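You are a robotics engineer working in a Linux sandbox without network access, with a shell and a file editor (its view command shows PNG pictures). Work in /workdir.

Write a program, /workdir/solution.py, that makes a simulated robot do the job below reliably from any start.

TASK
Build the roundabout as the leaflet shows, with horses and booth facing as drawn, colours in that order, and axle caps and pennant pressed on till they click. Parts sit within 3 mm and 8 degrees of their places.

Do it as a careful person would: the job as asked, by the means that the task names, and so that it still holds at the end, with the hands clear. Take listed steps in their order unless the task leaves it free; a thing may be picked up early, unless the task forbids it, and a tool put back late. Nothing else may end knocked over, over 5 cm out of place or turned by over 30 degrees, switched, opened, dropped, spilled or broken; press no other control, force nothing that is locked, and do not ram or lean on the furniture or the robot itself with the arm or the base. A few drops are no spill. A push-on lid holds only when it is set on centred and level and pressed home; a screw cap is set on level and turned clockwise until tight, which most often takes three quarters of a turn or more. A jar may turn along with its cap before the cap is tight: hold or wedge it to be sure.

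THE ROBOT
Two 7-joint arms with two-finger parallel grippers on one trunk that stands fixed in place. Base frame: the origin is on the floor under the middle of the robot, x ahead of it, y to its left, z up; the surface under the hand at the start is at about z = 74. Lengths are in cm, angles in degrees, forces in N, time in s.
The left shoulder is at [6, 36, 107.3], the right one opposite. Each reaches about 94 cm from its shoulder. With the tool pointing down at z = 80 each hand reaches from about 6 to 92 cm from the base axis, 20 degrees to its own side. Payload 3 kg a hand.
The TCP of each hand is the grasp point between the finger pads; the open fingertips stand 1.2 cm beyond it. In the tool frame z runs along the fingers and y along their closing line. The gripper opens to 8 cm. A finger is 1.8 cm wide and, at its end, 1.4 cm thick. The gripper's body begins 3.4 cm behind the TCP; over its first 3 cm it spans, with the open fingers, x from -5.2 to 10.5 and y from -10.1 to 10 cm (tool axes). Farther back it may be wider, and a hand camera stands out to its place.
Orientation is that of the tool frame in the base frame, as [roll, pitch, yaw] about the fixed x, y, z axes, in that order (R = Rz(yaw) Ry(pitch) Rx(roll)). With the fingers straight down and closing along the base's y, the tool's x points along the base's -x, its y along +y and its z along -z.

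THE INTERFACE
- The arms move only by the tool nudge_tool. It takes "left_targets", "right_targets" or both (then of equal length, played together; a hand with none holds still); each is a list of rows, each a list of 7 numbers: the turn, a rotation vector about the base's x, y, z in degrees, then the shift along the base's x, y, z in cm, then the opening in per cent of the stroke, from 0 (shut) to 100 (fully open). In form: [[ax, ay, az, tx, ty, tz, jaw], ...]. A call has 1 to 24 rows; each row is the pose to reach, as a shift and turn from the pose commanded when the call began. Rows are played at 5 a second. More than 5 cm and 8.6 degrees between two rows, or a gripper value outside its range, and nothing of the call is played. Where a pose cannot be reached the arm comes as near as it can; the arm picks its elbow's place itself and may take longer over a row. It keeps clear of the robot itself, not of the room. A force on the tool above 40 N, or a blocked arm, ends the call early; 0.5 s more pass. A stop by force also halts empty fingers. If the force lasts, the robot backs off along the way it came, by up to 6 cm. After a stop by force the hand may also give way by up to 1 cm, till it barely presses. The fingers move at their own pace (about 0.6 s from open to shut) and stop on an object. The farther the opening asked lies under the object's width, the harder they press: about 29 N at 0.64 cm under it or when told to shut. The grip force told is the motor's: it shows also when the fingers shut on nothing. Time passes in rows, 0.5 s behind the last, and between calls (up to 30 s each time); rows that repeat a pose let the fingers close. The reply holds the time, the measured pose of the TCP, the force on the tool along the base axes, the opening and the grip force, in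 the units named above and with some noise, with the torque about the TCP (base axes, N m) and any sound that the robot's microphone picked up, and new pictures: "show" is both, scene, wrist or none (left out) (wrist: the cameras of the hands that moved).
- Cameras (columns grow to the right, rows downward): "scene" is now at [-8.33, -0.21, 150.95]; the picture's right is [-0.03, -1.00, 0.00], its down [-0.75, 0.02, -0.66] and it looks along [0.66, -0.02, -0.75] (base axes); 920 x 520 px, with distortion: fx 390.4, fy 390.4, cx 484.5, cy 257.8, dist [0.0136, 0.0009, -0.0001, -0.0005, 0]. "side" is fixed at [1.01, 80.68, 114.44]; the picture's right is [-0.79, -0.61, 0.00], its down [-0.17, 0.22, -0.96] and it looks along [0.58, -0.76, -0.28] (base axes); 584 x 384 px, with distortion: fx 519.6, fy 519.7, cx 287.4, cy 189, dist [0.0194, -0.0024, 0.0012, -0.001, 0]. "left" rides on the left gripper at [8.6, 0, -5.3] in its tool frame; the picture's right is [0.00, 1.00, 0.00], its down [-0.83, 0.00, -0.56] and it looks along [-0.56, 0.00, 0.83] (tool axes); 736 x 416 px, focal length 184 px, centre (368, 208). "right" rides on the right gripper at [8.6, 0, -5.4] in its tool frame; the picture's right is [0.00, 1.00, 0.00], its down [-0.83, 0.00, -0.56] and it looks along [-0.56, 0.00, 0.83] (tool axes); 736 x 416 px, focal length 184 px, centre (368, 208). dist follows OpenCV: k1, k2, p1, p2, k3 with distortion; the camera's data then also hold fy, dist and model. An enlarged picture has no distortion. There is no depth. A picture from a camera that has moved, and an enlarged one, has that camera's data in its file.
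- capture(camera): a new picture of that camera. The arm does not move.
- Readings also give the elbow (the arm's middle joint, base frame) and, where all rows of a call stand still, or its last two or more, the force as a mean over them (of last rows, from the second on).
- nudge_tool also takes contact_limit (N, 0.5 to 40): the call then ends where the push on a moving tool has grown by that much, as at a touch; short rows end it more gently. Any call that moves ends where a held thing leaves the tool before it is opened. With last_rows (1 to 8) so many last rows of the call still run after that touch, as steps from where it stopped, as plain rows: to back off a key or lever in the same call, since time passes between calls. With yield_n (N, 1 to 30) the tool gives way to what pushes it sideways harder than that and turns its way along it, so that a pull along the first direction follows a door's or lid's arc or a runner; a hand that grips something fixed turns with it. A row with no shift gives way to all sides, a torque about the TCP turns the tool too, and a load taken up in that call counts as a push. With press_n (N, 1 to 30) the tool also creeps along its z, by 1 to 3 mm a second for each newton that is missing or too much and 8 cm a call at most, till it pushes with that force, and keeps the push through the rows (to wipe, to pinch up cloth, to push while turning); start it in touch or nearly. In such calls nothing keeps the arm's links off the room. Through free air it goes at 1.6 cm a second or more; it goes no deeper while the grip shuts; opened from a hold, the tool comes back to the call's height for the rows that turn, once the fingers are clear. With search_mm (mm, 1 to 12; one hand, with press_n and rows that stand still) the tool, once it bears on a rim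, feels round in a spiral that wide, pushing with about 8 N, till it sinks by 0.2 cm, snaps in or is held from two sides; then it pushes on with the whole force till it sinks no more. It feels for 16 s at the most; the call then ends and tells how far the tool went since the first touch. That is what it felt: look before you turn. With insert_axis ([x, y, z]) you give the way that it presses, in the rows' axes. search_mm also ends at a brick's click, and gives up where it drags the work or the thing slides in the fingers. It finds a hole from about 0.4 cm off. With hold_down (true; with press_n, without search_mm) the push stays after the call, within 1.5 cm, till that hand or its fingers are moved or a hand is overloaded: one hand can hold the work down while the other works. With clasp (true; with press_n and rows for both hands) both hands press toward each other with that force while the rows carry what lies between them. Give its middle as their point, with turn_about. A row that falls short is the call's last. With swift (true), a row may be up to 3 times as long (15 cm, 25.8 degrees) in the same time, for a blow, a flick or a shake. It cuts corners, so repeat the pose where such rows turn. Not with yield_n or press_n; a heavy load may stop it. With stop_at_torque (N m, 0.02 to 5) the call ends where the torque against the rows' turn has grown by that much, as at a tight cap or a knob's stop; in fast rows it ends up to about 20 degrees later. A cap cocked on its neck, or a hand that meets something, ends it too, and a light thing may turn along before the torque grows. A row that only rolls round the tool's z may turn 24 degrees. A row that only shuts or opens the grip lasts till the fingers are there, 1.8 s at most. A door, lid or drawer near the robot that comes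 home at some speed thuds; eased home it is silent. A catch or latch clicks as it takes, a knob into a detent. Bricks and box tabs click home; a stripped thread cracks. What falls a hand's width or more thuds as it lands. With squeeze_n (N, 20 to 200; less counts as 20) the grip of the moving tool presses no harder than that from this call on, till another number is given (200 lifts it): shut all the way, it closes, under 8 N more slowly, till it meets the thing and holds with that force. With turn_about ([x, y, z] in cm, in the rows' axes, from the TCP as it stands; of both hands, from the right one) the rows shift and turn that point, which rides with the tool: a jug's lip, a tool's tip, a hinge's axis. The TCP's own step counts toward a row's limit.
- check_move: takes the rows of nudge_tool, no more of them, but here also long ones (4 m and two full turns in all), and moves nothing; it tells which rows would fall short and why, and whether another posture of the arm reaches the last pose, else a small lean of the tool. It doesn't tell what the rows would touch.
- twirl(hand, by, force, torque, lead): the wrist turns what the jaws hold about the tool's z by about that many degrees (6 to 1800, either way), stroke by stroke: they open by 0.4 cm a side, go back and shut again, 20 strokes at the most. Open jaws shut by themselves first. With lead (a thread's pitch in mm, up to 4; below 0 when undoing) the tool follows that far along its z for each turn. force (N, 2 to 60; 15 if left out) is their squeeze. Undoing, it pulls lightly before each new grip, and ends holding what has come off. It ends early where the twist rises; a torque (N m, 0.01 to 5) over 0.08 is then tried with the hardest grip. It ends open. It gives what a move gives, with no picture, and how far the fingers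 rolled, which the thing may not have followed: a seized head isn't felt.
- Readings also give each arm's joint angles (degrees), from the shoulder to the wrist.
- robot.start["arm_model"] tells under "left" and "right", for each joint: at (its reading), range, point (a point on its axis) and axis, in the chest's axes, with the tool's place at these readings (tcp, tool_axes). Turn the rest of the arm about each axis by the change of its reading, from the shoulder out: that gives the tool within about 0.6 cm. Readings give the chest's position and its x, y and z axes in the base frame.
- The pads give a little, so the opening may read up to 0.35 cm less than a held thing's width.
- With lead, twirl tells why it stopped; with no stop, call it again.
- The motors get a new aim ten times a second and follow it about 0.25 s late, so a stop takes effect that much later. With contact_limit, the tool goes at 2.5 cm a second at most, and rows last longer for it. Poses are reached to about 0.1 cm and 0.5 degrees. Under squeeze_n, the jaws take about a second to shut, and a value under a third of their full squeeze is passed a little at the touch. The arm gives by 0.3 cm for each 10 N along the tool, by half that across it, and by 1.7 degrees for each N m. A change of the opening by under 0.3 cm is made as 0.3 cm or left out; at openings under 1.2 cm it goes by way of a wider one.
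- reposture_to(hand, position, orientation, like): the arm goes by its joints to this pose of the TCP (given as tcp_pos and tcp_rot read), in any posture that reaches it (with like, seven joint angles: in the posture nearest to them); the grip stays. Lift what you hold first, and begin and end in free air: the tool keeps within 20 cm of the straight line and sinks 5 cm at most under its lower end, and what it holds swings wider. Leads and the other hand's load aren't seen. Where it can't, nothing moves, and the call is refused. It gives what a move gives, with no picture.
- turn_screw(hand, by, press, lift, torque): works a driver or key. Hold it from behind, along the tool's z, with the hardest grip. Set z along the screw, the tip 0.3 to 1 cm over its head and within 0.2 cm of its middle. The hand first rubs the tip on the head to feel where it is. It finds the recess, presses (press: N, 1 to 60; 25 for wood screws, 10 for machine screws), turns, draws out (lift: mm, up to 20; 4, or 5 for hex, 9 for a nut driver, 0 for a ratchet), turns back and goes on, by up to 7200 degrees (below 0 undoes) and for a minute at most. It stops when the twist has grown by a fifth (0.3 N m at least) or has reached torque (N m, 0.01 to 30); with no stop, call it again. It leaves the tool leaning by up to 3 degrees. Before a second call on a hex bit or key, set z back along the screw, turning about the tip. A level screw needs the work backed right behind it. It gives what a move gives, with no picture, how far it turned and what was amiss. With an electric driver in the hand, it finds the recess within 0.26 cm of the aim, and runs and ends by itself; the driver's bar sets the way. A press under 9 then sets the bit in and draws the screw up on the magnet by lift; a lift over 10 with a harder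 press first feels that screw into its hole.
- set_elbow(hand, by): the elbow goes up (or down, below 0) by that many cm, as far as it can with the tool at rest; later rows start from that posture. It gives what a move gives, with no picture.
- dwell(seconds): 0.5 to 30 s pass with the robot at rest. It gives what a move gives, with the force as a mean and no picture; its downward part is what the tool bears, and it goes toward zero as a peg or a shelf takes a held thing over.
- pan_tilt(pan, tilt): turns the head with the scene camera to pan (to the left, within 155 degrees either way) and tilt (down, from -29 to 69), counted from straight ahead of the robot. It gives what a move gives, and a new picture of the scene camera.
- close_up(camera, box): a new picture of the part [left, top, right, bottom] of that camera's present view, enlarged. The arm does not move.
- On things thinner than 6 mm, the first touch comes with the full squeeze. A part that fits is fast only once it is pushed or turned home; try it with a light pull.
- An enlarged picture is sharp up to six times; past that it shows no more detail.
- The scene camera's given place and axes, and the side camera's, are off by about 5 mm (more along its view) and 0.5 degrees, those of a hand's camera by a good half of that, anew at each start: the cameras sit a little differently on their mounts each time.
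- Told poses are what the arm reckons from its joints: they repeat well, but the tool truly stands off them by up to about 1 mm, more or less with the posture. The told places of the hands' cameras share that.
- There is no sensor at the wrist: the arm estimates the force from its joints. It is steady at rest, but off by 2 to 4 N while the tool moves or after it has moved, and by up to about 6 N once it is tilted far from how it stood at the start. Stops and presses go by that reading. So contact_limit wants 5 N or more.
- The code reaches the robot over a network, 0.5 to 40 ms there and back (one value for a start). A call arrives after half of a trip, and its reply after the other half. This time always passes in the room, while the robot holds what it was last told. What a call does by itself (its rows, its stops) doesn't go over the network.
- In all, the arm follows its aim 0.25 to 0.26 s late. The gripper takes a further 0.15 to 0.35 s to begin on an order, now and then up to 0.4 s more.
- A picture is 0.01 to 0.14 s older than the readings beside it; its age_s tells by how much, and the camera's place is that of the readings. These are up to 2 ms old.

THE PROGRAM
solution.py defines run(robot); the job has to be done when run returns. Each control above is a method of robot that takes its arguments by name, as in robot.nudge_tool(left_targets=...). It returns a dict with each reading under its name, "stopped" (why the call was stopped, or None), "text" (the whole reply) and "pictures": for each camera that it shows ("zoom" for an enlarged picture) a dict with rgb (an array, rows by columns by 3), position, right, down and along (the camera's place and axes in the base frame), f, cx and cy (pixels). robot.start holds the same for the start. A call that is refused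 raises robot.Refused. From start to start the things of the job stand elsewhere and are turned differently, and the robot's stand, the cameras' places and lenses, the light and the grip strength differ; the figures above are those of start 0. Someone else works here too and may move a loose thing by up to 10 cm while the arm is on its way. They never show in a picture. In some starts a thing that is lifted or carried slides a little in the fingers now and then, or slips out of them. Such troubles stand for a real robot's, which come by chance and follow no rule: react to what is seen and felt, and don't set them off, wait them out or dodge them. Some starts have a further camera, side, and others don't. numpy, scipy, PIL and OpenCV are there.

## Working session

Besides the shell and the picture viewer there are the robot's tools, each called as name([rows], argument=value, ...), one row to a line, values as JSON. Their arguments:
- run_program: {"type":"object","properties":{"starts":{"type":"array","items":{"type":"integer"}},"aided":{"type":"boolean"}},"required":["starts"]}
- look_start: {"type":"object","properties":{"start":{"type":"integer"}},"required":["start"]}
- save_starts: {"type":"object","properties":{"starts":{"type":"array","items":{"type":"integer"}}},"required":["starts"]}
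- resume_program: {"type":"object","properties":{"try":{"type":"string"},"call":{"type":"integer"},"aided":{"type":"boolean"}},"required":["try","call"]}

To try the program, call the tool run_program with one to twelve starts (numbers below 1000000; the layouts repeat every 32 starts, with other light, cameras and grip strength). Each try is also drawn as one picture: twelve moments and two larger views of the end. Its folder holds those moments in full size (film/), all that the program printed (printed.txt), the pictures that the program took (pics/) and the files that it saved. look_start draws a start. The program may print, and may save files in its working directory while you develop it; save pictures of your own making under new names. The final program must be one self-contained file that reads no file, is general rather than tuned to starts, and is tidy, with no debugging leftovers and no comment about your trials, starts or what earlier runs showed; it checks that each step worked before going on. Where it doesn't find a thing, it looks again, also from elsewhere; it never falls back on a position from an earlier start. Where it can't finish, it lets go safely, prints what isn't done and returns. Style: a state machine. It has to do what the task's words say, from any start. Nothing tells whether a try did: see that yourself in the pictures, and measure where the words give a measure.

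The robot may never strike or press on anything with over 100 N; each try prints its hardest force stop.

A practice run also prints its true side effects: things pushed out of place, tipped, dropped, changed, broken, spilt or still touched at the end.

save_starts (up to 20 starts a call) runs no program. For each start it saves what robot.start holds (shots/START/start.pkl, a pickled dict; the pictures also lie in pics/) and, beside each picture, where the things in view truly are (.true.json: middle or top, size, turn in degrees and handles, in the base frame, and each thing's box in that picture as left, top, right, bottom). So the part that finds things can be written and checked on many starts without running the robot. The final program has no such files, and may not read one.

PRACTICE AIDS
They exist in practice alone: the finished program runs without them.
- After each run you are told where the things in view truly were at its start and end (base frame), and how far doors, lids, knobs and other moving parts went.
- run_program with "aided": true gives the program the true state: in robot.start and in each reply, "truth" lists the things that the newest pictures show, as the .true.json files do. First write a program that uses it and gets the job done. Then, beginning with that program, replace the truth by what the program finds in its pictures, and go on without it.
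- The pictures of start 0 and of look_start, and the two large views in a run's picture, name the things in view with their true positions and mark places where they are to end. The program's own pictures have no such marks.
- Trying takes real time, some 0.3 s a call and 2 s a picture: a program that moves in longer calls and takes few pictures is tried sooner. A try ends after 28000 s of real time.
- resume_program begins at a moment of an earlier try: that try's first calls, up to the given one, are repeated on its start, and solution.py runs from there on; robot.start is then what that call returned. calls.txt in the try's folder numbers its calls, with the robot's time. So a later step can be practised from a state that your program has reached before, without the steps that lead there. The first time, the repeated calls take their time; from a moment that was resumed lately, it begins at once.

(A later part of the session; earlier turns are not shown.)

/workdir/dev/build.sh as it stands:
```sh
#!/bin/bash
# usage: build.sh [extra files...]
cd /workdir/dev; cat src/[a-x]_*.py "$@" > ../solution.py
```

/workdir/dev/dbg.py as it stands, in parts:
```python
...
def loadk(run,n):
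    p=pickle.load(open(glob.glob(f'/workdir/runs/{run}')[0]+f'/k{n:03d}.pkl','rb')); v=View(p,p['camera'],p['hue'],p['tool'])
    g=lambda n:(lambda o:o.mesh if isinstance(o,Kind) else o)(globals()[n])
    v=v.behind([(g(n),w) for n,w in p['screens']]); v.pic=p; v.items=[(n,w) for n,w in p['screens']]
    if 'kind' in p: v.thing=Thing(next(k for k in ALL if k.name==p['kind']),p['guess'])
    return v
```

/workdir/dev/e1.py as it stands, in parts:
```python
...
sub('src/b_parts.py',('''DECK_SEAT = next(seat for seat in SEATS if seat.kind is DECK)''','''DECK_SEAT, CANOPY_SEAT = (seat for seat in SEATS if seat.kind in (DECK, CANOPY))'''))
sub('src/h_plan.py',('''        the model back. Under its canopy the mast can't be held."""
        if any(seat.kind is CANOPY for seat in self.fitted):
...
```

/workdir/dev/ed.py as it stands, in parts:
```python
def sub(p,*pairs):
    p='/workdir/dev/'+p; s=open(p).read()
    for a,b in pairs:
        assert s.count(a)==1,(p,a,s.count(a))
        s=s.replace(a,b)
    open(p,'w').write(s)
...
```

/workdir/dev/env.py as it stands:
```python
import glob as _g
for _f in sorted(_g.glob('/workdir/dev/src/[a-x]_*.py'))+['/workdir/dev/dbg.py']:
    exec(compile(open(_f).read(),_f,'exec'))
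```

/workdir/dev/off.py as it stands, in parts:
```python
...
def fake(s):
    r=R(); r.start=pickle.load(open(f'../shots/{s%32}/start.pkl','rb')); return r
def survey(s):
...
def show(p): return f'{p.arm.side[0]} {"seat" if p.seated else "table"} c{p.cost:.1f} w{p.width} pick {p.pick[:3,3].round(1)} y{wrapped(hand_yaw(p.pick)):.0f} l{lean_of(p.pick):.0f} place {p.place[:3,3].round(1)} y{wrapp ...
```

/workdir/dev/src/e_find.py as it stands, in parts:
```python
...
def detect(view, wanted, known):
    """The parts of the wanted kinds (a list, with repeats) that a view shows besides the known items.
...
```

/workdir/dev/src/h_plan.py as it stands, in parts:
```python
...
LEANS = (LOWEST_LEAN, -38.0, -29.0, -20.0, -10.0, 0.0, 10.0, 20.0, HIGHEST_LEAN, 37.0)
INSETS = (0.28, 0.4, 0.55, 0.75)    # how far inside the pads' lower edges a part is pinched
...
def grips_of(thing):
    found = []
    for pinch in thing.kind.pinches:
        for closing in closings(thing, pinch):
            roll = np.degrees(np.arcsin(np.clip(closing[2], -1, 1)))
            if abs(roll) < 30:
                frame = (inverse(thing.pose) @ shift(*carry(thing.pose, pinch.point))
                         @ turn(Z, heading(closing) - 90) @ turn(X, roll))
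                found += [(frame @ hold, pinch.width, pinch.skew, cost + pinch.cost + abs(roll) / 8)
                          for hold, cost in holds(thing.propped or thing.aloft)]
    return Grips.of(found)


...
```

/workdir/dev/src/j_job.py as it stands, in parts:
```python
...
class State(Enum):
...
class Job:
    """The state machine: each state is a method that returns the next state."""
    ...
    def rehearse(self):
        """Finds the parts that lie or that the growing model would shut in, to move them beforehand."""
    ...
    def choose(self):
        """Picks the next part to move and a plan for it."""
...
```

run_program(starts=[122,119,106,124,127,103,109,98], aided=true)

```text
start 122: the program crashed; ended at 44 s after 37 calls; force stops 0; side effects: none; picture: runs/037_start122/film.png
truly, at the start (base frame, cm): thrust collar middle [69.8, 20.0, 74.4], turned -2.0 degrees; large gear middle [56.7, 19.6, 75.2], turned 2.0 degrees; idler gear middle [54.5, 0.9, 74.5], turned 119.0 degrees; red crank wheel middle [79.7, -11.4, 75.5], turned 26.0 degrees; pay booth middle [60.2, -35.9, 76.1], turned 18.0 degrees; roundabout deck middle [77.7, 31.5, 75.0], turned -19.0 degrees; red horse middle [84.6, 6.7, 75.9], turned 101.0 degrees; teal horse middle [78.1, -34.6, 75.9], turned 130.0 degrees; yellow horse middle [48.3, -3.6, 75.9], turned -96.0 degrees; red horse middle [79.4, -6.6, 75.9], turned 3.0 degrees; teal horse middle [48.5, 7.2, 75.9], turned 19.0 degrees; yellow horse middle [56.7, -14.8, 75.9], turned -112.0 degrees; purple striped drum middle [55.1, -28.7, 75.1], turned 145.0 degrees; red striped drum middle [86.0, -13.8, 75.1], turned 179.0 degrees; striped canopy middle [72.6, -23.7, 75.3], turned -113.0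 degrees; axle cap middle [56.8, 6.8, 74.5], turned -154.0 degrees
truly, at the end (base frame, cm): thrust collar middle [69.8, 20.0, 74.4], turned -2.0 degrees; large gear middle [56.7, 19.6, 75.2], turned 2.0 degrees; idler gear middle [54.5, 0.9, 74.5], turned 119.0 degrees; red crank wheel middle [79.7, -11.4, 75.5], turned 26.0 degrees; pay booth middle [60.2, -35.9, 76.1], turned 18.0 degrees; roundabout deck middle [77.7, 31.5, 75.0], turned -19.0 degrees; red horse middle [84.6, 6.7, 75.9], turned 101.0 degrees; teal horse middle [78.1, -34.6, 75.9], turned 130.0 degrees; yellow horse middle [48.3, -3.6, 75.9], turned -96.0 degrees; red horse middle [79.4, -6.6, 75.9], turned 3.0 degrees; teal horse middle [48.5, 7.2, 75.9], turned 19.0 degrees; yellow horse middle [56.7, -14.8, 75.9], turned -112.0 degrees; purple striped drum middle [55.1, -28.7, 75.1], turned 145.0 degrees; red striped drum middle [86.0, -13.8, 75.1], turned 179.0 degrees; striped canopy middle [72.6, -23.7, 75.3], turned -113.0 degrees; axle cap middle [56.8, 6.8, 74.5], turned -154.0 degrees
Traceback (most recent call last):
  File "solution.py", line 2436, in run
    try: Job(spy).run()
         ~~~~~~~~~~~~^^
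  File "solution.py", line 1833, in run
    state = getattr(self, state.name.lower())()
  File "solution.py", line 2402, in g
    _job[0]=self; t=time.process_time(); r=f(self); p=self.plan; x=''
                                           ~^^^^^^
  File "solution.py", line 2085, in rehearse
    plans = [plan for thing in things for plan in Planner(future, thing, seat).options()[:1]]
                                                  ~~~~~~~~~~~~~~~~~~~~~~~~~~~~~~~~~~~~^^
  File "solution.py", line 1625, in options
    picks = picks or self.picks(self.site.arms)
                     ~~~~~~~~~~^^^^^^^^^^^^^^^^
  File "solution.py", line 1558, in picks
    thing, grips = self.thing, grips_of(self.thing)
                               ~~~~~~~~^^^^^^^^^^^^
  File "solution.py", line 1447, in grips_of
    for hold, cost in holds(thing.propped or thing.aloft)]
                      ~~~~~^^^^^^^^^^^^^^^^^^^^^^^^^^^^^^
  File "solution.py", line 1456, in holds
    for lean, inset, aside in itertools.product(LEANS, INSETS + (0.1,) * cramped, (0, -1, 1) if cramped else (0,)):
                                                                ~~~~~~~^~~~~~~~~
TypeError: can't multiply sequence by non-int of type 'numpy.bool'

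start 119: the program crashed; ended at 46 s after 37 calls; force stops 0; side effects: none; picture: runs/037_start119/film.png
truly, at the start (base frame, cm): thrust collar middle [73.7, 18.5, 74.4], turned 98.0 degrees; large gear middle [44.1, 3.0, 75.2], turned -43.0 degrees; idler gear middle [48.5, 28.3, 74.5], turned -114.0 degrees; red crank wheel middle [54.2, 6.7, 75.5], turned 1.0 degrees; pay booth middle [54.1, -12.0, 76.1], turned 34.0 degrees; roundabout deck middle [64.5, 30.8, 75.0], turned 80.0 degrees; red horse middle [68.6, -10.5, 75.9], turned 57.0 degrees; teal horse middle [79.8, 12.4, 75.9], turned 52.0 degrees; yellow horse middle [33.9, -1.6, 75.9], turned 17.0 degrees; red horse middle [66.6, -24.3, 75.9], turned -75.0 degrees; teal horse middle [70.3, -5.9, 75.9], turned 19.0 degrees; yellow horse middle [43.1, -12.2, 75.9], turned 122.0 degrees; purple striped drum middle [80.1, 6.6, 75.1], turned -145.0 degrees; red striped drum middle [80.6, -3.3, 75.1], turned -142.0 degrees; striped canopy middle [81.3, -30.5, 75.3], turned -109.0 degrees; axle cap middle [65.2, -16.3, 74.5], turned 19.0 degrees
truly, at the end (base frame, cm): thrust collar middle [73.7, 18.5, 74.4], turned 98.0 degrees; large gear middle [44.1, 3.0, 75.2], turned -43.0 degrees; idler gear middle [48.5, 28.3, 74.5], turned -114.0 degrees; red crank wheel middle [54.2, 6.7, 75.5], turned 1.0 degrees; pay booth middle [54.1, -12.0, 76.1], turned 34.0 degrees; roundabout deck middle [64.5, 30.8, 75.0], turned 80.0 degrees; red horse middle [68.6, -10.5, 75.9], turned 57.0 degrees; teal horse middle [79.8, 12.4, 75.9], turned 52.0 degrees; yellow horse middle [33.9, -1.6, 75.9], turned 17.0 degrees; red horse middle [66.6, -24.3, 75.9], turned -75.0 degrees; teal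 horse middle [70.3, -5.9, 75.9], turned 19.0 degrees; yellow horse middle [43.1, -12.2, 75.9], turned 122.0 degrees; purple striped drum middle [80.1, 6.6, 75.1], turned -145.0 degrees; red striped drum middle [80.6, -3.3, 75.1], turned -142.0 degrees; striped canopy middle [81.3, -30.5, 75.3], turned -109.0 degrees; axle cap middle [65.2, -16.3, 74.5], turned 19.0 degrees
Traceback (most recent call last):
  File "solution.py", line 2436, in run
    try: Job(spy).run()
         ~~~~~~~~~~~~^^
  File "solution.py", line 1833, in run
    state = getattr(self, state.name.lower())()
  File "solution.py", line 2402, in g
    _job[0]=self; t=time.process_time(); r=f(self); p=self.plan; x=''
                                           ~^^^^^^
  File "solution.py", line 2085, in rehearse
    plans = [plan for thing in things for plan in Planner(future, thing, seat).options()[:1]]
                                                  ~~~~~~~~~~~~~~~~~~~~~~~~~~~~~~~~~~~~^^
  File "solution.py", line 1625, in options
    picks = picks or self.picks(self.site.arms)
                     ~~~~~~~~~~^^^^^^^^^^^^^^^^
  File "solution.py", line 1558, in picks
    thing, grips = self.thing, grips_of(self.thing)
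                               ~~~~~~~~^^^^^^^^^^^^
  File "solution.py", line 1447, in grips_of
    for hold, cost in holds(thing.propped or thing.aloft)]
                      ~~~~~^^^^^^^^^^^^^^^^^^^^^^^^^^^^^^
  File "solution.py", line 1456, in holds
    for lean, inset, aside in itertools.product(LEANS, INSETS + (0.1,) * cramped, (0, -1, 1) if cramped else (0,)):
                                                                ~~~~~~~^~~~~~~~~
TypeError: can't multiply sequence by non-int of type 'numpy.bool'

start 106: the program crashed; ended at 47 s after 40 calls; force stops 0; side effects: none; picture: runs/037_start106/film.png
truly, at the start (base frame, cm): thrust collar middle [54.2, 0.5, 74.4], turned 69.0 degrees; large gear middle [66.0, 28.4, 75.2], turned -104.0 degrees; idler gear middle [87.3, 5.4, 74.5], turned 25.0 degrees; red crank wheel middle [62.8, 8.3, 75.5], turned -177.0 degrees; pay booth middle [56.7, -6.1, 76.1], turned -175.0 degrees; roundabout deck middle [80.3, 31.4, 75.0], turned -167.0 degrees; red horse middle [62.6, -1.7, 75.9], turned 145.0 degrees; teal horse middle [86.7, -1.2, 75.9], turned 60.0 degrees; yellow horse middle [49.8, -11.0, 75.9], turned -172.0 degrees; red horse middle [82.4, -20.8, 75.9], turned 129.0 degrees; teal horse middle [65.0, -16.3, 75.9], turned 53.0 degrees; yellow horse middle [64.2, -22.8, 75.9], turned 96.0 degrees; purple striped drum middle [69.4, -25.7, 75.1], turned -43.0 degrees; red striped drum middle [52.5, -17.8, 75.1], turned -28.0 degrees; striped canopy middle [85.4, -31.4, 75.3], turned 163.0 degrees; axle cap middle [91.0, 17.1, 74.5], turned 34.0 degrees
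truly, at the end (base frame, cm): thrust collar middle [54.2, 0.5, 74.4], turned 69.0 degrees; large gear middle [66.0, 28.4, 75.2], turned -104.0 degrees; idler gear middle [87.3, 5.4, 74.5], turned 25.0 degrees; red crank wheel middle [62.8, 8.3, 75.5], turned -177.0 degrees; pay booth middle [56.7, -6.1, 76.1], turned -175.0 degrees; roundabout deck middle [80.3, 31.4, 75.0], turned -167.0 degrees; red horse middle [62.6, -1.7, 75.9], turned 145.0 degrees; teal horse middle [86.7, -1.2, 75.9], turned 60.0 degrees; yellow horse middle [49.8, -11.0, 75.9], turned -172.0 degrees; red horse middle [82.4, -20.8, 75.9], turned 129.0 degrees; teal horse middle [65.0, -16.3, 75.9], turned 53.0 degrees; yellow horse middle [64.2, -22.8, 75.9], turned 96.0 degrees; purple striped drum middle [69.4, -25.7, 75.1], turned -43.0 degrees; red striped drum middle [52.5, -17.8, 75.1], turned -28.0 degrees; striped canopy middle [85.4, -31.4, 75.3], turned 163.0 degrees; axle cap middle [91.0, 17.1, 74.5], turned 34.0 degrees
Traceback (most recent call last):
  File "solution.py", line 2436, in run
    try: Job(spy).run()
         ~~~~~~~~~~~~^^
  File "solution.py", line 1833, in run
    state = getattr(self, state.name.lower())()
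  File "solution.py", line 2402, in g
    _job[0]=self; t=time.process_time(); r=f(self); p=self.plan; x=''
                                           ~^^^^^^
  File "solution.py", line 2085, in rehearse
    plans = [plan for thing in things for plan in Planner(future, thing, seat).options()[:1]]
                                                  ~~~~~~~~~~~~~~~~~~~~~~~~~~~~~~~~~~~~^^
  File "solution.py", line 1625, in options
    picks = picks or self.picks(self.site.arms)
                     ~~~~~~~~~~^^^^^^^^^^^^^^^^
  File "solution.py", line 1558, in picks
    thing, grips = self.thing, grips_of(self.thing)
                               ~~~~~~~~^^^^^^^^^^^^
  File "solution.py", line 1447, in grips_of
    for hold, cost in holds(thing.propped or thing.aloft)]
                      ~~~~~^^^^^^^^^^^^^^^^^^^^^^^^^^^^^^
  File "solution.py", line 1456, in holds
    for lean, inset, aside in itertools.product(LEANS, INSETS + (0.1,) * cramped, (0, -1, 1) if cramped else (0,)):
                                                                ~~~~~~~^~~~~~~~~
TypeError: can't multiply sequence by non-int of type 'numpy.bool'

start 124: the program crashed; ended at 46 s after 37 calls; force stops 0; side effects: none; picture: runs/037_start124/film.png
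truly, at the start (base frame, cm): thrust collar middle [58.3, 21.5, 74.4], turned 128.0 degrees; large gear middle [48.0, 27.3, 75.2], turned 89.0 degrees; idler gear middle [60.2, -15.3, 74.5], turned -54.0 degrees; red crank wheel middle [43.4, 3.3, 75.5], turned 161.0 degrees; pay booth middle [51.2, -16.5, 76.1], turned -176.0 degrees; roundabout deck middle [69.7, 26.8, 75.0], turned 14.0 degrees; red horse middle [79.9, -13.0, 75.9], turned 125.0 degrees; teal horse middle [66.5, -6.6, 75.9], turned -21.0 degrees; yellow horse middle [65.1, -26.7, 75.9], turned -100.0 degrees; red horse middle [78.3, -7.2, 75.9], turned -101.0 degrees; teal horse middle [53.5, 5.3, 75.9], turned -30.0 degrees; yellow horse middle [75.9, 11.9, 75.9], turned -112.0 degrees; purple striped drum middle [74.9, 7.0, 75.1], turned 142.0 degrees; red striped drum middle [73.1, -11.8, 75.1], turned 149.0 degrees; striped canopy middle [87.1, -33.7, 75.3], turned -136.0 degrees; axle cap middle [36.4, -11.7, 74.5], turned 67.0 degrees
truly, at the end (base frame, cm): thrust collar middle [58.3, 21.5, 74.4], turned 128.0 degrees; large gear middle [48.0, 27.3, 75.2], turned 89.0 degrees; idler gear middle [60.2, -15.3, 74.5], turned -54.0 degrees; red crank wheel middle [43.4, 3.3, 75.5], turned 161.0 degrees; pay booth middle [51.2, -16.5, 76.1], turned -176.0 degrees; roundabout deck middle [69.7, 26.8, 75.0], turned 14.0 degrees; red horse middle [79.9, -13.0, 75.9], turned 125.0 degrees; teal horse middle [66.5, -6.6, 75.9], turned -21.0 degrees; yellow horse middle [65.1, -26.7, 75.9], turned -100.0 degrees; red horse middle [78.3, -7.2, 75.9], turned -101.0 degrees; teal horse middle [53.5, 5.3, 75.9], turned -30.0 degrees; yellow horse middle [75.9, 11.9, 75.9], turned -112.0 degrees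; purple striped drum middle [74.9, 7.0, 75.1], turned 142.0 degrees; red striped drum middle [73.1, -11.8, 75.1], turned 149.0 degrees; striped canopy middle [87.1, -33.7, 75.3], turned -136.0 degrees; axle cap middle [36.4, -11.7, 74.5], turned 67.0 degrees
Traceback (most recent call last):
  File "solution.py", line 2436, in run
    try: Job(spy).run()
         ~~~~~~~~~~~~^^
  File "solution.py", line 1833, in run
    state = getattr(self, state.name.lower())()
  File "solution.py", line 2402, in g
    _job[0]=self; t=time.process_time(); r=f(self); p=self.plan; x=''
                                           ~^^^^^^
  File "solution.py", line 2085, in rehearse
    plans = [plan for thing in things for plan in Planner(future, thing, seat).options()[:1]]
                                                  ~~~~~~~~~~~~~~~~~~~~~~~~~~~~~~~~~~~~^^
  File "solution.py", line 1625, in options
    picks = picks or self.picks(self.site.arms)
                     ~~~~~~~~~~^^^^^^^^^^^^^^^^
  File "solution.py", line 1558, in picks
    thing, grips = self.thing, grips_of(self.thing)
                               ~~~~~~~~^^^^^^^^^^^^
  File "solution.py", line 1447, in grips_of
    for hold, cost in holds(thing.propped or thing.aloft)]
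                      ~~~~~^^^^^^^^^^^^^^^^^^^^^^^^^^^^^^
  File "solution.py", line 1456, in holds
    for lean, inset, aside in itertools.product(LEANS, INSETS + (0.1,) * cramped, (0, -1, 1) if cramped else (0,)):
                                                                ~~~~~~~^~~~~~~~~
TypeError: can't multiply sequence by non-int of type 'numpy.bool'

start 127: the program crashed; ended at 44 s after 35 calls; force stops 0; side effects: none; picture: runs/037_start127/film.png
truly, at the start (base frame, cm): thrust collar middle [76.8, 32.9, 74.4], turned -160.0 degrees; large gear middle [40.3, 18.8, 75.2], turned -38.0 degrees; idler gear middle [73.8, -25.4, 74.5], turned -108.0 degrees; red crank wheel middle [50.9, 17.7, 75.5], turned 66.0 degrees; pay booth middle [60.1, -8.0, 76.1], turned -104.0 degrees; roundabout deck middle [66.0, 28.9, 75.0], turned 85.0 degrees; red horse middle [78.2, 19.7, 75.9], turned -132.0 degrees; teal horse middle [71.3, -9.5, 75.9], turned -115.0 degrees; yellow horse middle [81.6, -31.9, 75.9], turned -58.0 degrees; red horse middle [62.1, -14.0, 75.9], turned 38.0 degrees; teal horse middle [42.1, 3.9, 75.9], turned -54.0 degrees; yellow horse middle [55.4, -5.5, 75.9], turned -53.0 degrees; purple striped drum middle [77.2, 6.8, 75.1], turned -157.0 degrees; red striped drum middle [56.7, -13.2, 75.1], turned 82.0 degrees; striped canopy middle [67.2, -38.9, 75.3], turned -133.0 degrees; axle cap middle [49.2, -0.8, 74.5], turned -34.0 degrees
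truly, at the end (base frame, cm): thrust collar middle [76.8, 32.9, 74.4], turned -160.0 degrees; large gear middle [40.3, 18.8, 75.2], turned -38.0 degrees; idler gear middle [73.8, -25.4, 74.5], turned -108.0 degrees; red crank wheel middle [50.9, 17.7, 75.5], turned 66.0 degrees; pay booth middle [60.1, -8.0, 76.1], turned -104.0 degrees; roundabout deck middle [66.0, 28.9, 75.0], turned 85.0 degrees; red horse middle [78.2, 19.7, 75.9], turned -132.0 degrees; teal horse middle [71.3, -9.5, 75.9], turned -115.0 degrees; yellow horse middle [81.6, -31.9, 75.9], turned -58.0 degrees; red horse middle [62.1, -14.0, 75.9], turned 38.0 degrees; teal horse middle [42.1, 3.9, 75.9], turned -54.0 degrees; yellow horse middle [55.4, -5.5, 75.9], turned -53.0 degrees; purple striped drum middle [77.2, 6.8, 75.1], turned -157.0 degrees; red striped drum middle [56.7, -13.2, 75.1], turned 82.0 degrees; striped canopy middle [67.2, -38.9, 75.3], turned -133.0 degrees; axle cap middle [49.2, -0.8, 74.5], turned -34.0 degrees
Traceback (most recent call last):
  File "solution.py", line 2436, in run
    try: Job(spy).run()
         ~~~~~~~~~~~~^^
  File "solution.py", line 1833, in run
    state = getattr(self, state.name.lower())()
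  File "solution.py", line 2402, in g
    _job[0]=self; t=time.process_time(); r=f(self); p=self.plan; x=''
                                           ~^^^^^^
  File "solution.py", line 2085, in rehearse
    plans = [plan for thing in things for plan in Planner(future, thing, seat).options()[:1]]
                                                  ~~~~~~~~~~~~~~~~~~~~~~~~~~~~~~~~~~~~^^
  File "solution.py", line 1625, in options
    picks = picks or self.picks(self.site.arms)
                     ~~~~~~~~~~^^^^^^^^^^^^^^^^
  File "solution.py", line 1558, in picks
    thing, grips = self.thing, grips_of(self.thing)
                               ~~~~~~~~^^^^^^^^^^^^
  File "solution.py", line 1447, in grips_of
    for hold, cost in holds(thing.propped or thing.aloft)]
                      ~~~~~^^^^^^^^^^^^^^^^^^^^^^^^^^^^^^
  File "solution.py", line 1456, in holds
    for lean, inset, aside in itertools.product(LEANS, INSETS + (0.1,) * cramped, (0, -1, 1) if cramped else (0,)):
                                                                ~~~~~~~^~~~~~~~~
TypeError: can't multiply sequence by non-int of type 'numpy.bool'

start 103: the program crashed; ended at 45 s after 37 calls; force stops 0; side effects: none; picture: runs/037_start103/film.png
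truly, at the start (base frame, cm): thrust collar middle [79.2, 7.4, 74.4], turned -154.0 degrees; large gear middle [62.0, 33.0, 75.2], turned 84.0 degrees; idler gear middle [73.0, -9.9, 74.5], turned -98.0 degrees; red crank wheel middle [76.8, -16.9, 75.5], turned 86.0 degrees; pay booth middle [82.4, -17.9, 76.1], turned 75.0 degrees; roundabout deck middle [76.6, 25.4, 75.0], turned -36.0 degrees; red horse middle [57.2, 3.4, 75.9], turned -43.0 degrees; teal horse middle [82.6, -2.3, 75.9], turned 102.0 degrees; yellow horse middle [47.8, 1.6, 75.9], turned -146.0 degrees; red horse middle [44.3, -3.8, 75.9], turned 59.0 degrees; teal horse middle [57.4, -17.4, 75.9], turned -23.0 degrees; yellow horse middle [49.5, -12.1, 75.9], turned -170.0 degrees; purple striped drum middle [61.1, 18.7, 75.1], turned -69.0 degrees; red striped drum middle [90.8, -25.9, 75.1], turned 111.0 degrees; striped canopy middle [85.3, -37.5, 75.3], turned 33.0 degrees; axle cap middle [81.3, 12.3, 74.5], turned 153.0 degrees
truly, at the end (base frame, cm): thrust collar middle [79.2, 7.4, 74.4], turned -154.0 degrees; large gear middle [62.0, 33.0, 75.2], turned 84.0 degrees; idler gear middle [73.0, -9.9, 74.5], turned -98.0 degrees; red crank wheel middle [76.8, -16.9, 75.5], turned 86.0 degrees; pay booth middle [82.4, -17.9, 76.1], turned 75.0 degrees; roundabout deck middle [76.6, 25.4, 75.0], turned -36.0 degrees; red horse middle [57.2, 3.4, 75.9], turned -43.0 degrees; teal horse middle [82.6, -2.3, 75.9], turned 102.0 degrees; yellow horse middle [47.8, 1.6, 75.9], turned -146.0 degrees; red horse middle [44.3, -3.8, 75.9], turned 59.0 degrees; teal horse middle [57.4, -17.4, 75.9], turned -23.0 degrees; yellow horse middle [49.5, -12.1, 75.9], turned -170.0 degrees; purple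 striped drum middle [61.1, 18.7, 75.1], turned -69.0 degrees; red striped drum middle [90.8, -25.9, 75.1], turned 111.0 degrees; striped canopy middle [85.3, -37.5, 75.3], turned 33.0 degrees; axle cap middle [81.3, 12.3, 74.5], turned 153.0 degrees
Traceback (most recent call last):
  File "solution.py", line 2436, in run
    try: Job(spy).run()
         ~~~~~~~~~~~~^^
  File "solution.py", line 1833, in run
    state = getattr(self, state.name.lower())()
  File "solution.py", line 2402, in g
    _job[0]=self; t=time.process_time(); r=f(self); p=self.plan; x=''
                                           ~^^^^^^
  File "solution.py", line 2085, in rehearse
    plans = [plan for thing in things for plan in Planner(future, thing, seat).options()[:1]]
                                                  ~~~~~~~~~~~~~~~~~~~~~~~~~~~~~~~~~~~~^^
  File "solution.py", line 1625, in options
    picks = picks or self.picks(self.site.arms)
                     ~~~~~~~~~~^^^^^^^^^^^^^^^^
  File "solution.py", line 1558, in picks
    thing, grips = self.thing, grips_of(self.thing)
                               ~~~~~~~~^^^^^^^^^^^^
  File "solution.py", line 1447, in grips_of
    for hold, cost in holds(thing.propped or thing.aloft)]
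                      ~~~~~^^^^^^^^^^^^^^^^^^^^^^^^^^^^^^
  File "solution.py", line 1456, in holds
    for lean, inset, aside in itertools.product(LEANS, INSETS + (0.1,) * cramped, (0, -1, 1) if cramped else (0,)):
                                                                ~~~~~~~^~~~~~~~~
TypeError: can't multiply sequence by non-int of type 'numpy.bool'

start 109: the program crashed; ended at 43 s after 35 calls; force stops 0; side effects: none; picture: runs/037_start109/film.png
truly, at the start (base frame, cm): thrust collar middle [49.2, -5.6, 74.4], turned 132.0 degrees; large gear middle [52.9, 21.7, 75.2], turned -96.0 degrees; idler gear middle [53.8, -20.7, 74.5], turned -143.0 degrees; red crank wheel middle [65.5, -15.8, 75.5], turned 135.0 degrees; pay booth middle [74.1, -21.7, 76.1], turned -173.0 degrees; roundabout deck middle [73.6, 28.1, 75.0], turned -86.0 degrees; red horse middle [54.2, 4.9, 75.9], turned -99.0 degrees; teal horse middle [90.0, -29.2, 75.9], turned 37.0 degrees; yellow horse middle [53.4, -14.0, 75.9], turned 43.0 degrees; red horse middle [62.5, 22.6, 75.9], turned 125.0 degrees; teal horse middle [79.8, 3.4, 75.9], turned -103.0 degrees; yellow horse middle [44.4, 9.3, 75.9], turned 92.0 degrees; purple striped drum middle [68.5, -7.1, 75.1], turned -157.0 degrees; red striped drum middle [74.8, 16.8, 75.1], turned 48.0 degrees; striped canopy middle [69.3, -38.0, 75.3], turned -150.0 degrees; axle cap middle [57.7, -13.8, 74.5], turned 74.0 degrees
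truly, at the end (base frame, cm): thrust collar middle [49.2, -5.6, 74.4], turned 132.0 degrees; large gear middle [52.9, 21.7, 75.2], turned -96.0 degrees; idler gear middle [53.8, -20.7, 74.5], turned -143.0 degrees; red crank wheel middle [65.5, -15.8, 75.5], turned 135.0 degrees; pay booth middle [74.1, -21.7, 76.1], turned -173.0 degrees; roundabout deck middle [73.6, 28.1, 75.0], turned -86.0 degrees; red horse middle [54.2, 4.9, 75.9], turned -99.0 degrees; teal horse middle [90.0, -29.2, 75.9], turned 37.0 degrees; yellow horse middle [53.4, -14.0, 75.9], turned 43.0 degrees; red horse middle [62.5, 22.6, 75.9], turned 125.0 degrees; teal horse middle [79.8, 3.4, 75.9], turned -103.0 degrees; yellow horse middle [44.4, 9.3, 75.9], turned 92.0 degrees; purple striped drum middle [68.5, -7.1, 75.1], turned -157.0 degrees; red striped drum middle [74.8, 16.8, 75.1], turned 48.0 degrees; striped canopy middle [69.3, -38.0, 75.3], turned -150.0 degrees; axle cap middle [57.7, -13.8, 74.5], turned 74.0 degrees
Traceback (most recent call last):
  File "solution.py", line 2436, in run
    try: Job(spy).run()
         ~~~~~~~~~~~~^^
  File "solution.py", line 1833, in run
    state = getattr(self, state.name.lower())()
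  File "solution.py", line 2402, in g
    _job[0]=self; t=time.process_time(); r=f(self); p=self.plan; x=''
                                           ~^^^^^^
  File "solution.py", line 2085, in rehearse
    plans = [plan for thing in things for plan in Planner(future, thing, seat).options()[:1]]
                                                  ~~~~~~~~~~~~~~~~~~~~~~~~~~~~~~~~~~~~^^
  File "solution.py", line 1625, in options
    picks = picks or self.picks(self.site.arms)
                     ~~~~~~~~~~^^^^^^^^^^^^^^^^
  File "solution.py", line 1558, in picks
    thing, grips = self.thing, grips_of(self.thing)
                               ~~~~~~~~^^^^^^^^^^^^
  File "solution.py", line 1447, in grips_of
    for hold, cost in holds(thing.propped or thing.aloft)]
                      ~~~~~^^^^^^^^^^^^^^^^^^^^^^^^^^^^^^
  File "solution.py", line 1456, in holds
    for lean, inset, aside in itertools.product(LEANS, INSETS + (0.1,) * cramped, (0, -1, 1) if cramped else (0,)):
                                                                ~~~~~~~^~~~~~~~~
TypeError: can't multiply sequence by non-int of type 'numpy.bool'

start 98: the program crashed; ended at 47 s after 37 calls; force stops 0; side effects: none; picture: runs/037_start98/film.png
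truly, at the start (base frame, cm): thrust collar middle [82.1, 9.2, 74.4], turned -109.0 degrees; large gear middle [61.9, 26.4, 75.2], turned -40.0 degrees; idler gear middle [48.1, -20.9, 74.5], turned -84.0 degrees; red crank wheel middle [69.1, -20.6, 75.5], turned -23.0 degrees; pay booth middle [76.9, -13.6, 76.1], turned 154.0 degrees; roundabout deck middle [77.3, 19.8, 75.0], turned 69.0 degrees; red horse middle [59.9, -11.0, 75.9], turned 25.0 degrees; teal horse middle [63.5, -26.0, 75.9], turned 175.0 degrees; yellow horse middle [92.8, -29.4, 75.9], turned 70.0 degrees; red horse middle [59.1, -35.6, 75.9], turned 171.0 degrees; teal horse middle [58.8, 7.4, 75.9], turned 107.0 degrees; yellow horse middle [58.1, 0.6, 75.9], turned -102.0 degrees; purple striped drum middle [80.8, -21.4, 75.1], turned 71.0 degrees; red striped drum middle [54.6, -18.5, 75.1], turned 79.0 degrees; striped canopy middle [75.8, -38.1, 75.3], turned -71.0 degrees; axle cap middle [63.7, 14.1, 74.5], turned -35.0 degrees
truly, at the end (base frame, cm): thrust collar middle [82.1, 9.2, 74.4], turned -109.0 degrees; large gear middle [61.9, 26.4, 75.2], turned -40.0 degrees; idler gear middle [48.1, -20.9, 74.5], turned -84.0 degrees; red crank wheel middle [69.1, -20.6, 75.5], turned -23.0 degrees; pay booth middle [76.9, -13.6, 76.1], turned 154.0 degrees; roundabout deck middle [77.3, 19.8, 75.0], turned 69.0 degrees; red horse middle [59.9, -11.0, 75.9], turned 25.0 degrees; teal horse middle [63.5, -26.0, 75.9], turned 175.0 degrees; yellow horse middle [92.8, -29.4, 75.9], turned 70.0 degrees; red horse middle [59.1, -35.6, 75.9], turned 171.0 degrees; teal horse middle [58.8, 7.4, 75.9], turned 107.0 degrees; yellow horse middle [58.1, 0.6, 75.9], turned -102.0 degrees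; purple striped drum middle [80.8, -21.4, 75.1], turned 71.0 degrees; red striped drum middle [54.6, -18.5, 75.1], turned 79.0 degrees; striped canopy middle [75.8, -38.1, 75.3], turned -71.0 degrees; axle cap middle [63.7, 14.1, 74.5], turned -35.0 degrees
Traceback (most recent call last):
  File "solution.py", line 2436, in run
    try: Job(spy).run()
         ~~~~~~~~~~~~^^
  File "solution.py", line 1833, in run
    state = getattr(self, state.name.lower())()
  File "solution.py", line 2402, in g
    _job[0]=self; t=time.process_time(); r=f(self); p=self.plan; x=''
                                           ~^^^^^^
  File "solution.py", line 2085, in rehearse
    plans = [plan for thing in things for plan in Planner(future, thing, seat).options()[:1]]
                                                  ~~~~~~~~~~~~~~~~~~~~~~~~~~~~~~~~~~~~^^
  File "solution.py", line 1625, in options
    picks = picks or self.picks(self.site.arms)
                     ~~~~~~~~~~^^^^^^^^^^^^^^^^
  File "solution.py", line 1558, in picks
    thing, grips = self.thing, grips_of(self.thing)
                               ~~~~~~~~^^^^^^^^^^^^
  File "solution.py", line 1447, in grips_of
    for hold, cost in holds(thing.propped or thing.aloft)]
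                      ~~~~~^^^^^^^^^^^^^^^^^^^^^^^^^^^^^^
  File "solution.py", line 1456, in holds
    for lean, inset, aside in itertools.product(LEANS, INSETS + (0.1,) * cramped, (0, -1, 1) if cramped else (0,)):
                                                                ~~~~~~~^~~~~~~~~
TypeError: can't multiply sequence by non-int of type 'numpy.bool'
```

```bash
cd /workdir/dev; python - <<'E'
from ed import *
sub('src/h_plan.py',('''    found = []
    for lean, inset, aside in itertools.product(LEANS, INSETS + (0.1,) * cramped, (0, -1, 1) if cramped else (0,)):
''','''    found = []
    insets, asides = ((*INSETS, 0.1), (0, -1, 1)) if cramped else (INSETS, (0,))
    for lean, inset, aside in itertools.product(LEANS, insets, asides):
'''))
E
cat off.py off2.py t57.py; grep -n '\] \* \|) \* [a-z]' src/*.py | grep -v 'np\.\|def ' | cut -c1-170
```

```text
from env import *
class R: pass
def fake(s):
    r=R(); r.start=pickle.load(open(f'../shots/{s%32}/start.pkl','rb')); return r
def survey(s):
    f=f'det{s}.pkl'
    c=sorted(glob.glob(f'../runs/0[2-9]*_start{s}/k001.pkl'))
    v=loadk(c[-1].split('/')[2],1) if c else loadv(f'../runs/011_start{s}/scene.pkl')
    v.screens=[]
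    if not os.path.exists(f):
        if c: Bt=v.items[0][1]
        else:
            B,sc=find_base(v); cam=v.camera
            Bt=shift(round((B[0,3]-64.7)/5)*5+64.7,round((B[1,3]-8)/5)*5+8,76)@turn(Z,-90)
            x=align([(BASE,v,lambda x:inverse(nudged(cam,x))@Bt)],[.5]*6,[3,2,2],start=difference(cam,Bt@inverse(B)@cam)); v.camera=nudged(cam,x)
        th=detect(v,ALL,[(BASE,Bt)]); print('detected',len(th),min(t.score for t in th),[t.kind.name for t in th if tilt(t.pose)>5])
        pickle.dump((Bt,v.camera,[(ALL.index(t.kind),t.pose,t.score) for t in th]),open(f,'wb'))
    Bt,v.camera,th=pickle.load(open(f,'rb')); th=[Thing(ALL[k],p,sc) for k,p,sc in th]
    known=cv2.dilate(silhouette(v,[(BASE,Bt)]+[(t.kind.mesh,t.pose) for t in th]),disc(8))>0
    r=fake(s); site=Site([Arm(r,'left'),Arm(r,'right')],Bt,clutter(v,known)); site.loose=th; site.view=v
    return site
def show(p): return f'{p.arm.side[0]} {"seat" if p.seated else "table"} c{p.cost:.1f} w{p.width} pick {p.pick[:3,3].round(1)} y{wrapped(hand_yaw(p.pick)):.0f} l{lean_of(p.pick):.0f} place {p.place[:3,3].round(1)} y{wrapped(hand_yaw(p.place)):.0f} l{lean_of(p.place):.0f}'
from off import *
def scene(run,n):
    """site as at picture n (a prop/relocate picture) of a run"""
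    s=int(run.split('start')[1]); site=survey(s); v=loadk(run,n)
    site.loose=[]; site.base=v.items[0][1]
    for name,w in v.items[1:]:
        k=globals()[name]
        if not isinstance(k,Kind): continue
        t=Thing(k,w); seat=next((x for x in SEATS if x.kind is k and x not in site.fitted and (not x.on_deck or DECK_SEAT in site.fitted) and length((site.where(x)-w)[:3,3])<.3),None)
        if seat: site.fitted[seat]=t
        else: site.loose.append(t)
    t=Thing(v.thing.kind,v.pic['found'],propped=True); site.loose.append(t)
    return site,t
CASES=[('035_start65',130),('035_start71',74),('035_start37',126),('035_start44',89),('035_start77',105)]
from off2 import *
for run,n in CASES:
    site,t=scene(run,n); print('==',run,t.kind.name,t.middle,len(site.fitted))
    if tilt(t.pose)>150 and 'drum' in t.kind.name: t.pose=t.pose@shift(z=2.19)@turn(X,180)
    t0=time.time(); p=Planner(site,t,None).options(); print(round(time.time()-t0,1)); t0=time.time()
    if p: print(show(p[0]),len(p)); continue
    way=site.clearing(t,None); print([(o.kind.name,o.middle.round(1)) for o in way],time.time()-t0)
    while way:
        p=sorted([p for o in way for p in Planner(site,o,None).options()[:1]],key=lambda p:p.cost)
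        if not p: print('STUCK'); break
        p=p[0]; print('  ',p.thing.kind.name,show(p)); p.thing.pose=p.place@inverse(p.grip); way.remove(p.thing)
src/a_geometry.py:165:            inside = (((others[:, None] - corners) * inward).sum(-1) > 0).all(1)
src/c_fit.py:55:            miss = length(chroma - start - share[..., None] * (end - start))
src/c_fit.py:143:    first, second = (((eye - mesh.starts) * normals).sum(1) > 0 for normals in mesh.normals)
src/c_fit.py:151:    points = mesh.starts[edge] + (mesh.ends[edge] - mesh.starts[edge]) * fraction[:, None]
src/c_fit.py:156:    seen = seen[(1 - depth) * length(rays[seen]) < 0.04]
src/c_fit.py:169:    track = line.pixels[:, None] + line.across[:, None] * steps[:, None]
src/c_fit.py:197:                ((view.pixels(carry(place(trial), line.points)) - line.pixels) * line.across).sum(1)
src/d_scene.py:14:    centre = (whole.centre - low) * zoom
src/d_scene.py:15:    size = ((high - low) * zoom).astype(int)
src/e_find.py:224:                    tried += [thing] * bool(view.shows(view.project(carry(thing.pose, kind.mesh.vertices))).all())
src/f_arm.py:42:            step[:, :3, :3] = Rotation.from_rotvec(angle[:, None] * axis).as_matrix()
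src/f_arm.py:153:        way = [nudged(self.aim, step * index / count) for index in range(1, count + 1)] + [tool] * rest
src/h_plan.py:51:        tools, *others = zip(*rows) if rows else [()] * 4
src/h_plan.py:364:        return near + [thing] * thing.propped
src/j_job.py:233:        items = [(BASE, site.base)] * (not seat.on_deck) + [thing.item for thing in group]
src/j_job.py:326:        step = align([(BASE, self.head, lambda step: inverse(nudged(told, step)) @ site.base)], [0.5] * 6,
src/j_job.py:475:            self.barred += [(arm, pick)] * self.exhausted("grasp", 1)
```

```bash
cd /workdir/dev; cat > t60.py <<'E'
from off import *
for s in (26,2):
    site=survey(s); j=Job(fake(s)); j.site=site; j.arms=site.arms
    print(j.rehearse(),[e.kind.name for e in j.errands]); 
    for i in range(3):
        st=j.choose(); print(st, show(j.plan) if j.plan else None)
        if st is State.EXAMINE: j.tries[j.doubtful,j.seat]+=1
        if st is State.APPROACH: break
v=loadk('034_start42',1); k=v.items; v.screens=[]
print(len(detect(v,ALL,k)))
E
timeout 500 python t60.py & timeout 500 python t57.py 2>&1 | cut -c1-170; wait
```

```text
== 035_start65 red drum [66.311  6.268 80.601] 15
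1.2
[('red horse', array([69.3,  7.9, 81.4])), ('red drum', array([66.3,  6.3, 80.6]))] 5.3985066413879395
   red horse l table c7.5 w1.05 pick [69.3  7.8 82.6] y-90 l-29 place [49.1  5.1 77.2] y30 l-29
   red drum l table c12.3 w2.2 pick [66.3  6.3 81.5] y-53 l-29 place [48.  15.  76.2] y7 l-29
== 035_start71 red horse [68.426  5.455 80.058] 9
1.0
l table c15.7 w2.92 pick [68.3  6.1 81.2] y-116 l-38 place [45.1 11.4 75.8] y64 l-38 782
== 035_start37 red drum [69.532  6.105 80.416] 15
0.7
[('yellow horse', array([67.5,  7.1, 81.4])), ('red drum', array([69.5,  6.1, 80.4]))] 6.634260416030884
   yellow horse l table c9.8 w1.05 pick [66.8  6.7 82.5] y-150 l-20 place [48.8 -0.  77.1] y0 l-20
   red drum l table c10.1 w2.4 pick [70.2  6.7 81.4] y42 l-20 place [48.   9.1 76.2] y-90 l-19
== 035_start44 yellow horse [65.673  6.133 81.033] 10
0.4
r table c16.9 w3.35 pick [65.4  6.6 82.7] y-60 l-38 place [48.6 -0.2 77.4] y30 l-38 116
== 035_start77 teal horse [68.676 13.872 77.991] 13
0.8
l table c13.2 w3.35 pick [68.8 14.2 79. ] y60 l-29 place [48.7 13.8 77. ] y-150 l-29 400
State.CHOOSE ['axle cap', 'red horse', 'pennant']
State.APPROACH r table c7.5 w1.4 pick [ 85.2 -25.1  75.6] y112 l-20 place [ 47.3 -14.7  75.6] y-8 l-20
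State.CHOOSE ['pennant']
State.APPROACH r table c11.6 w3.72 pick [81.4 -2.6 75.6] y46 l20 place [43.3 -2.3 75.6] y136 l20Traceback (most recent call last):
  File "/workdir/dev/t60.py", line 10, in <module>
    print(len(detect(v,ALL,k)))
              ~~~~~~^^^^^^^^^
  File "/workdir/dev/src/e_find.py", line 211, in detect
    covered = silhouette(view, known)
  File "/workdir/dev/src/e_find.py", line 191, in silhouette
    a, b, c = local = carry(back @ where, mesh.triangles).transpose(1, 0, 2)
                                          ^^^^^^^^^^^^^^
AttributeError: 'str' object has no attribute 'triangles'
```

```bash
cd /workdir/dev; ./build.sh x_dev.py
```

```text
(no output)
```

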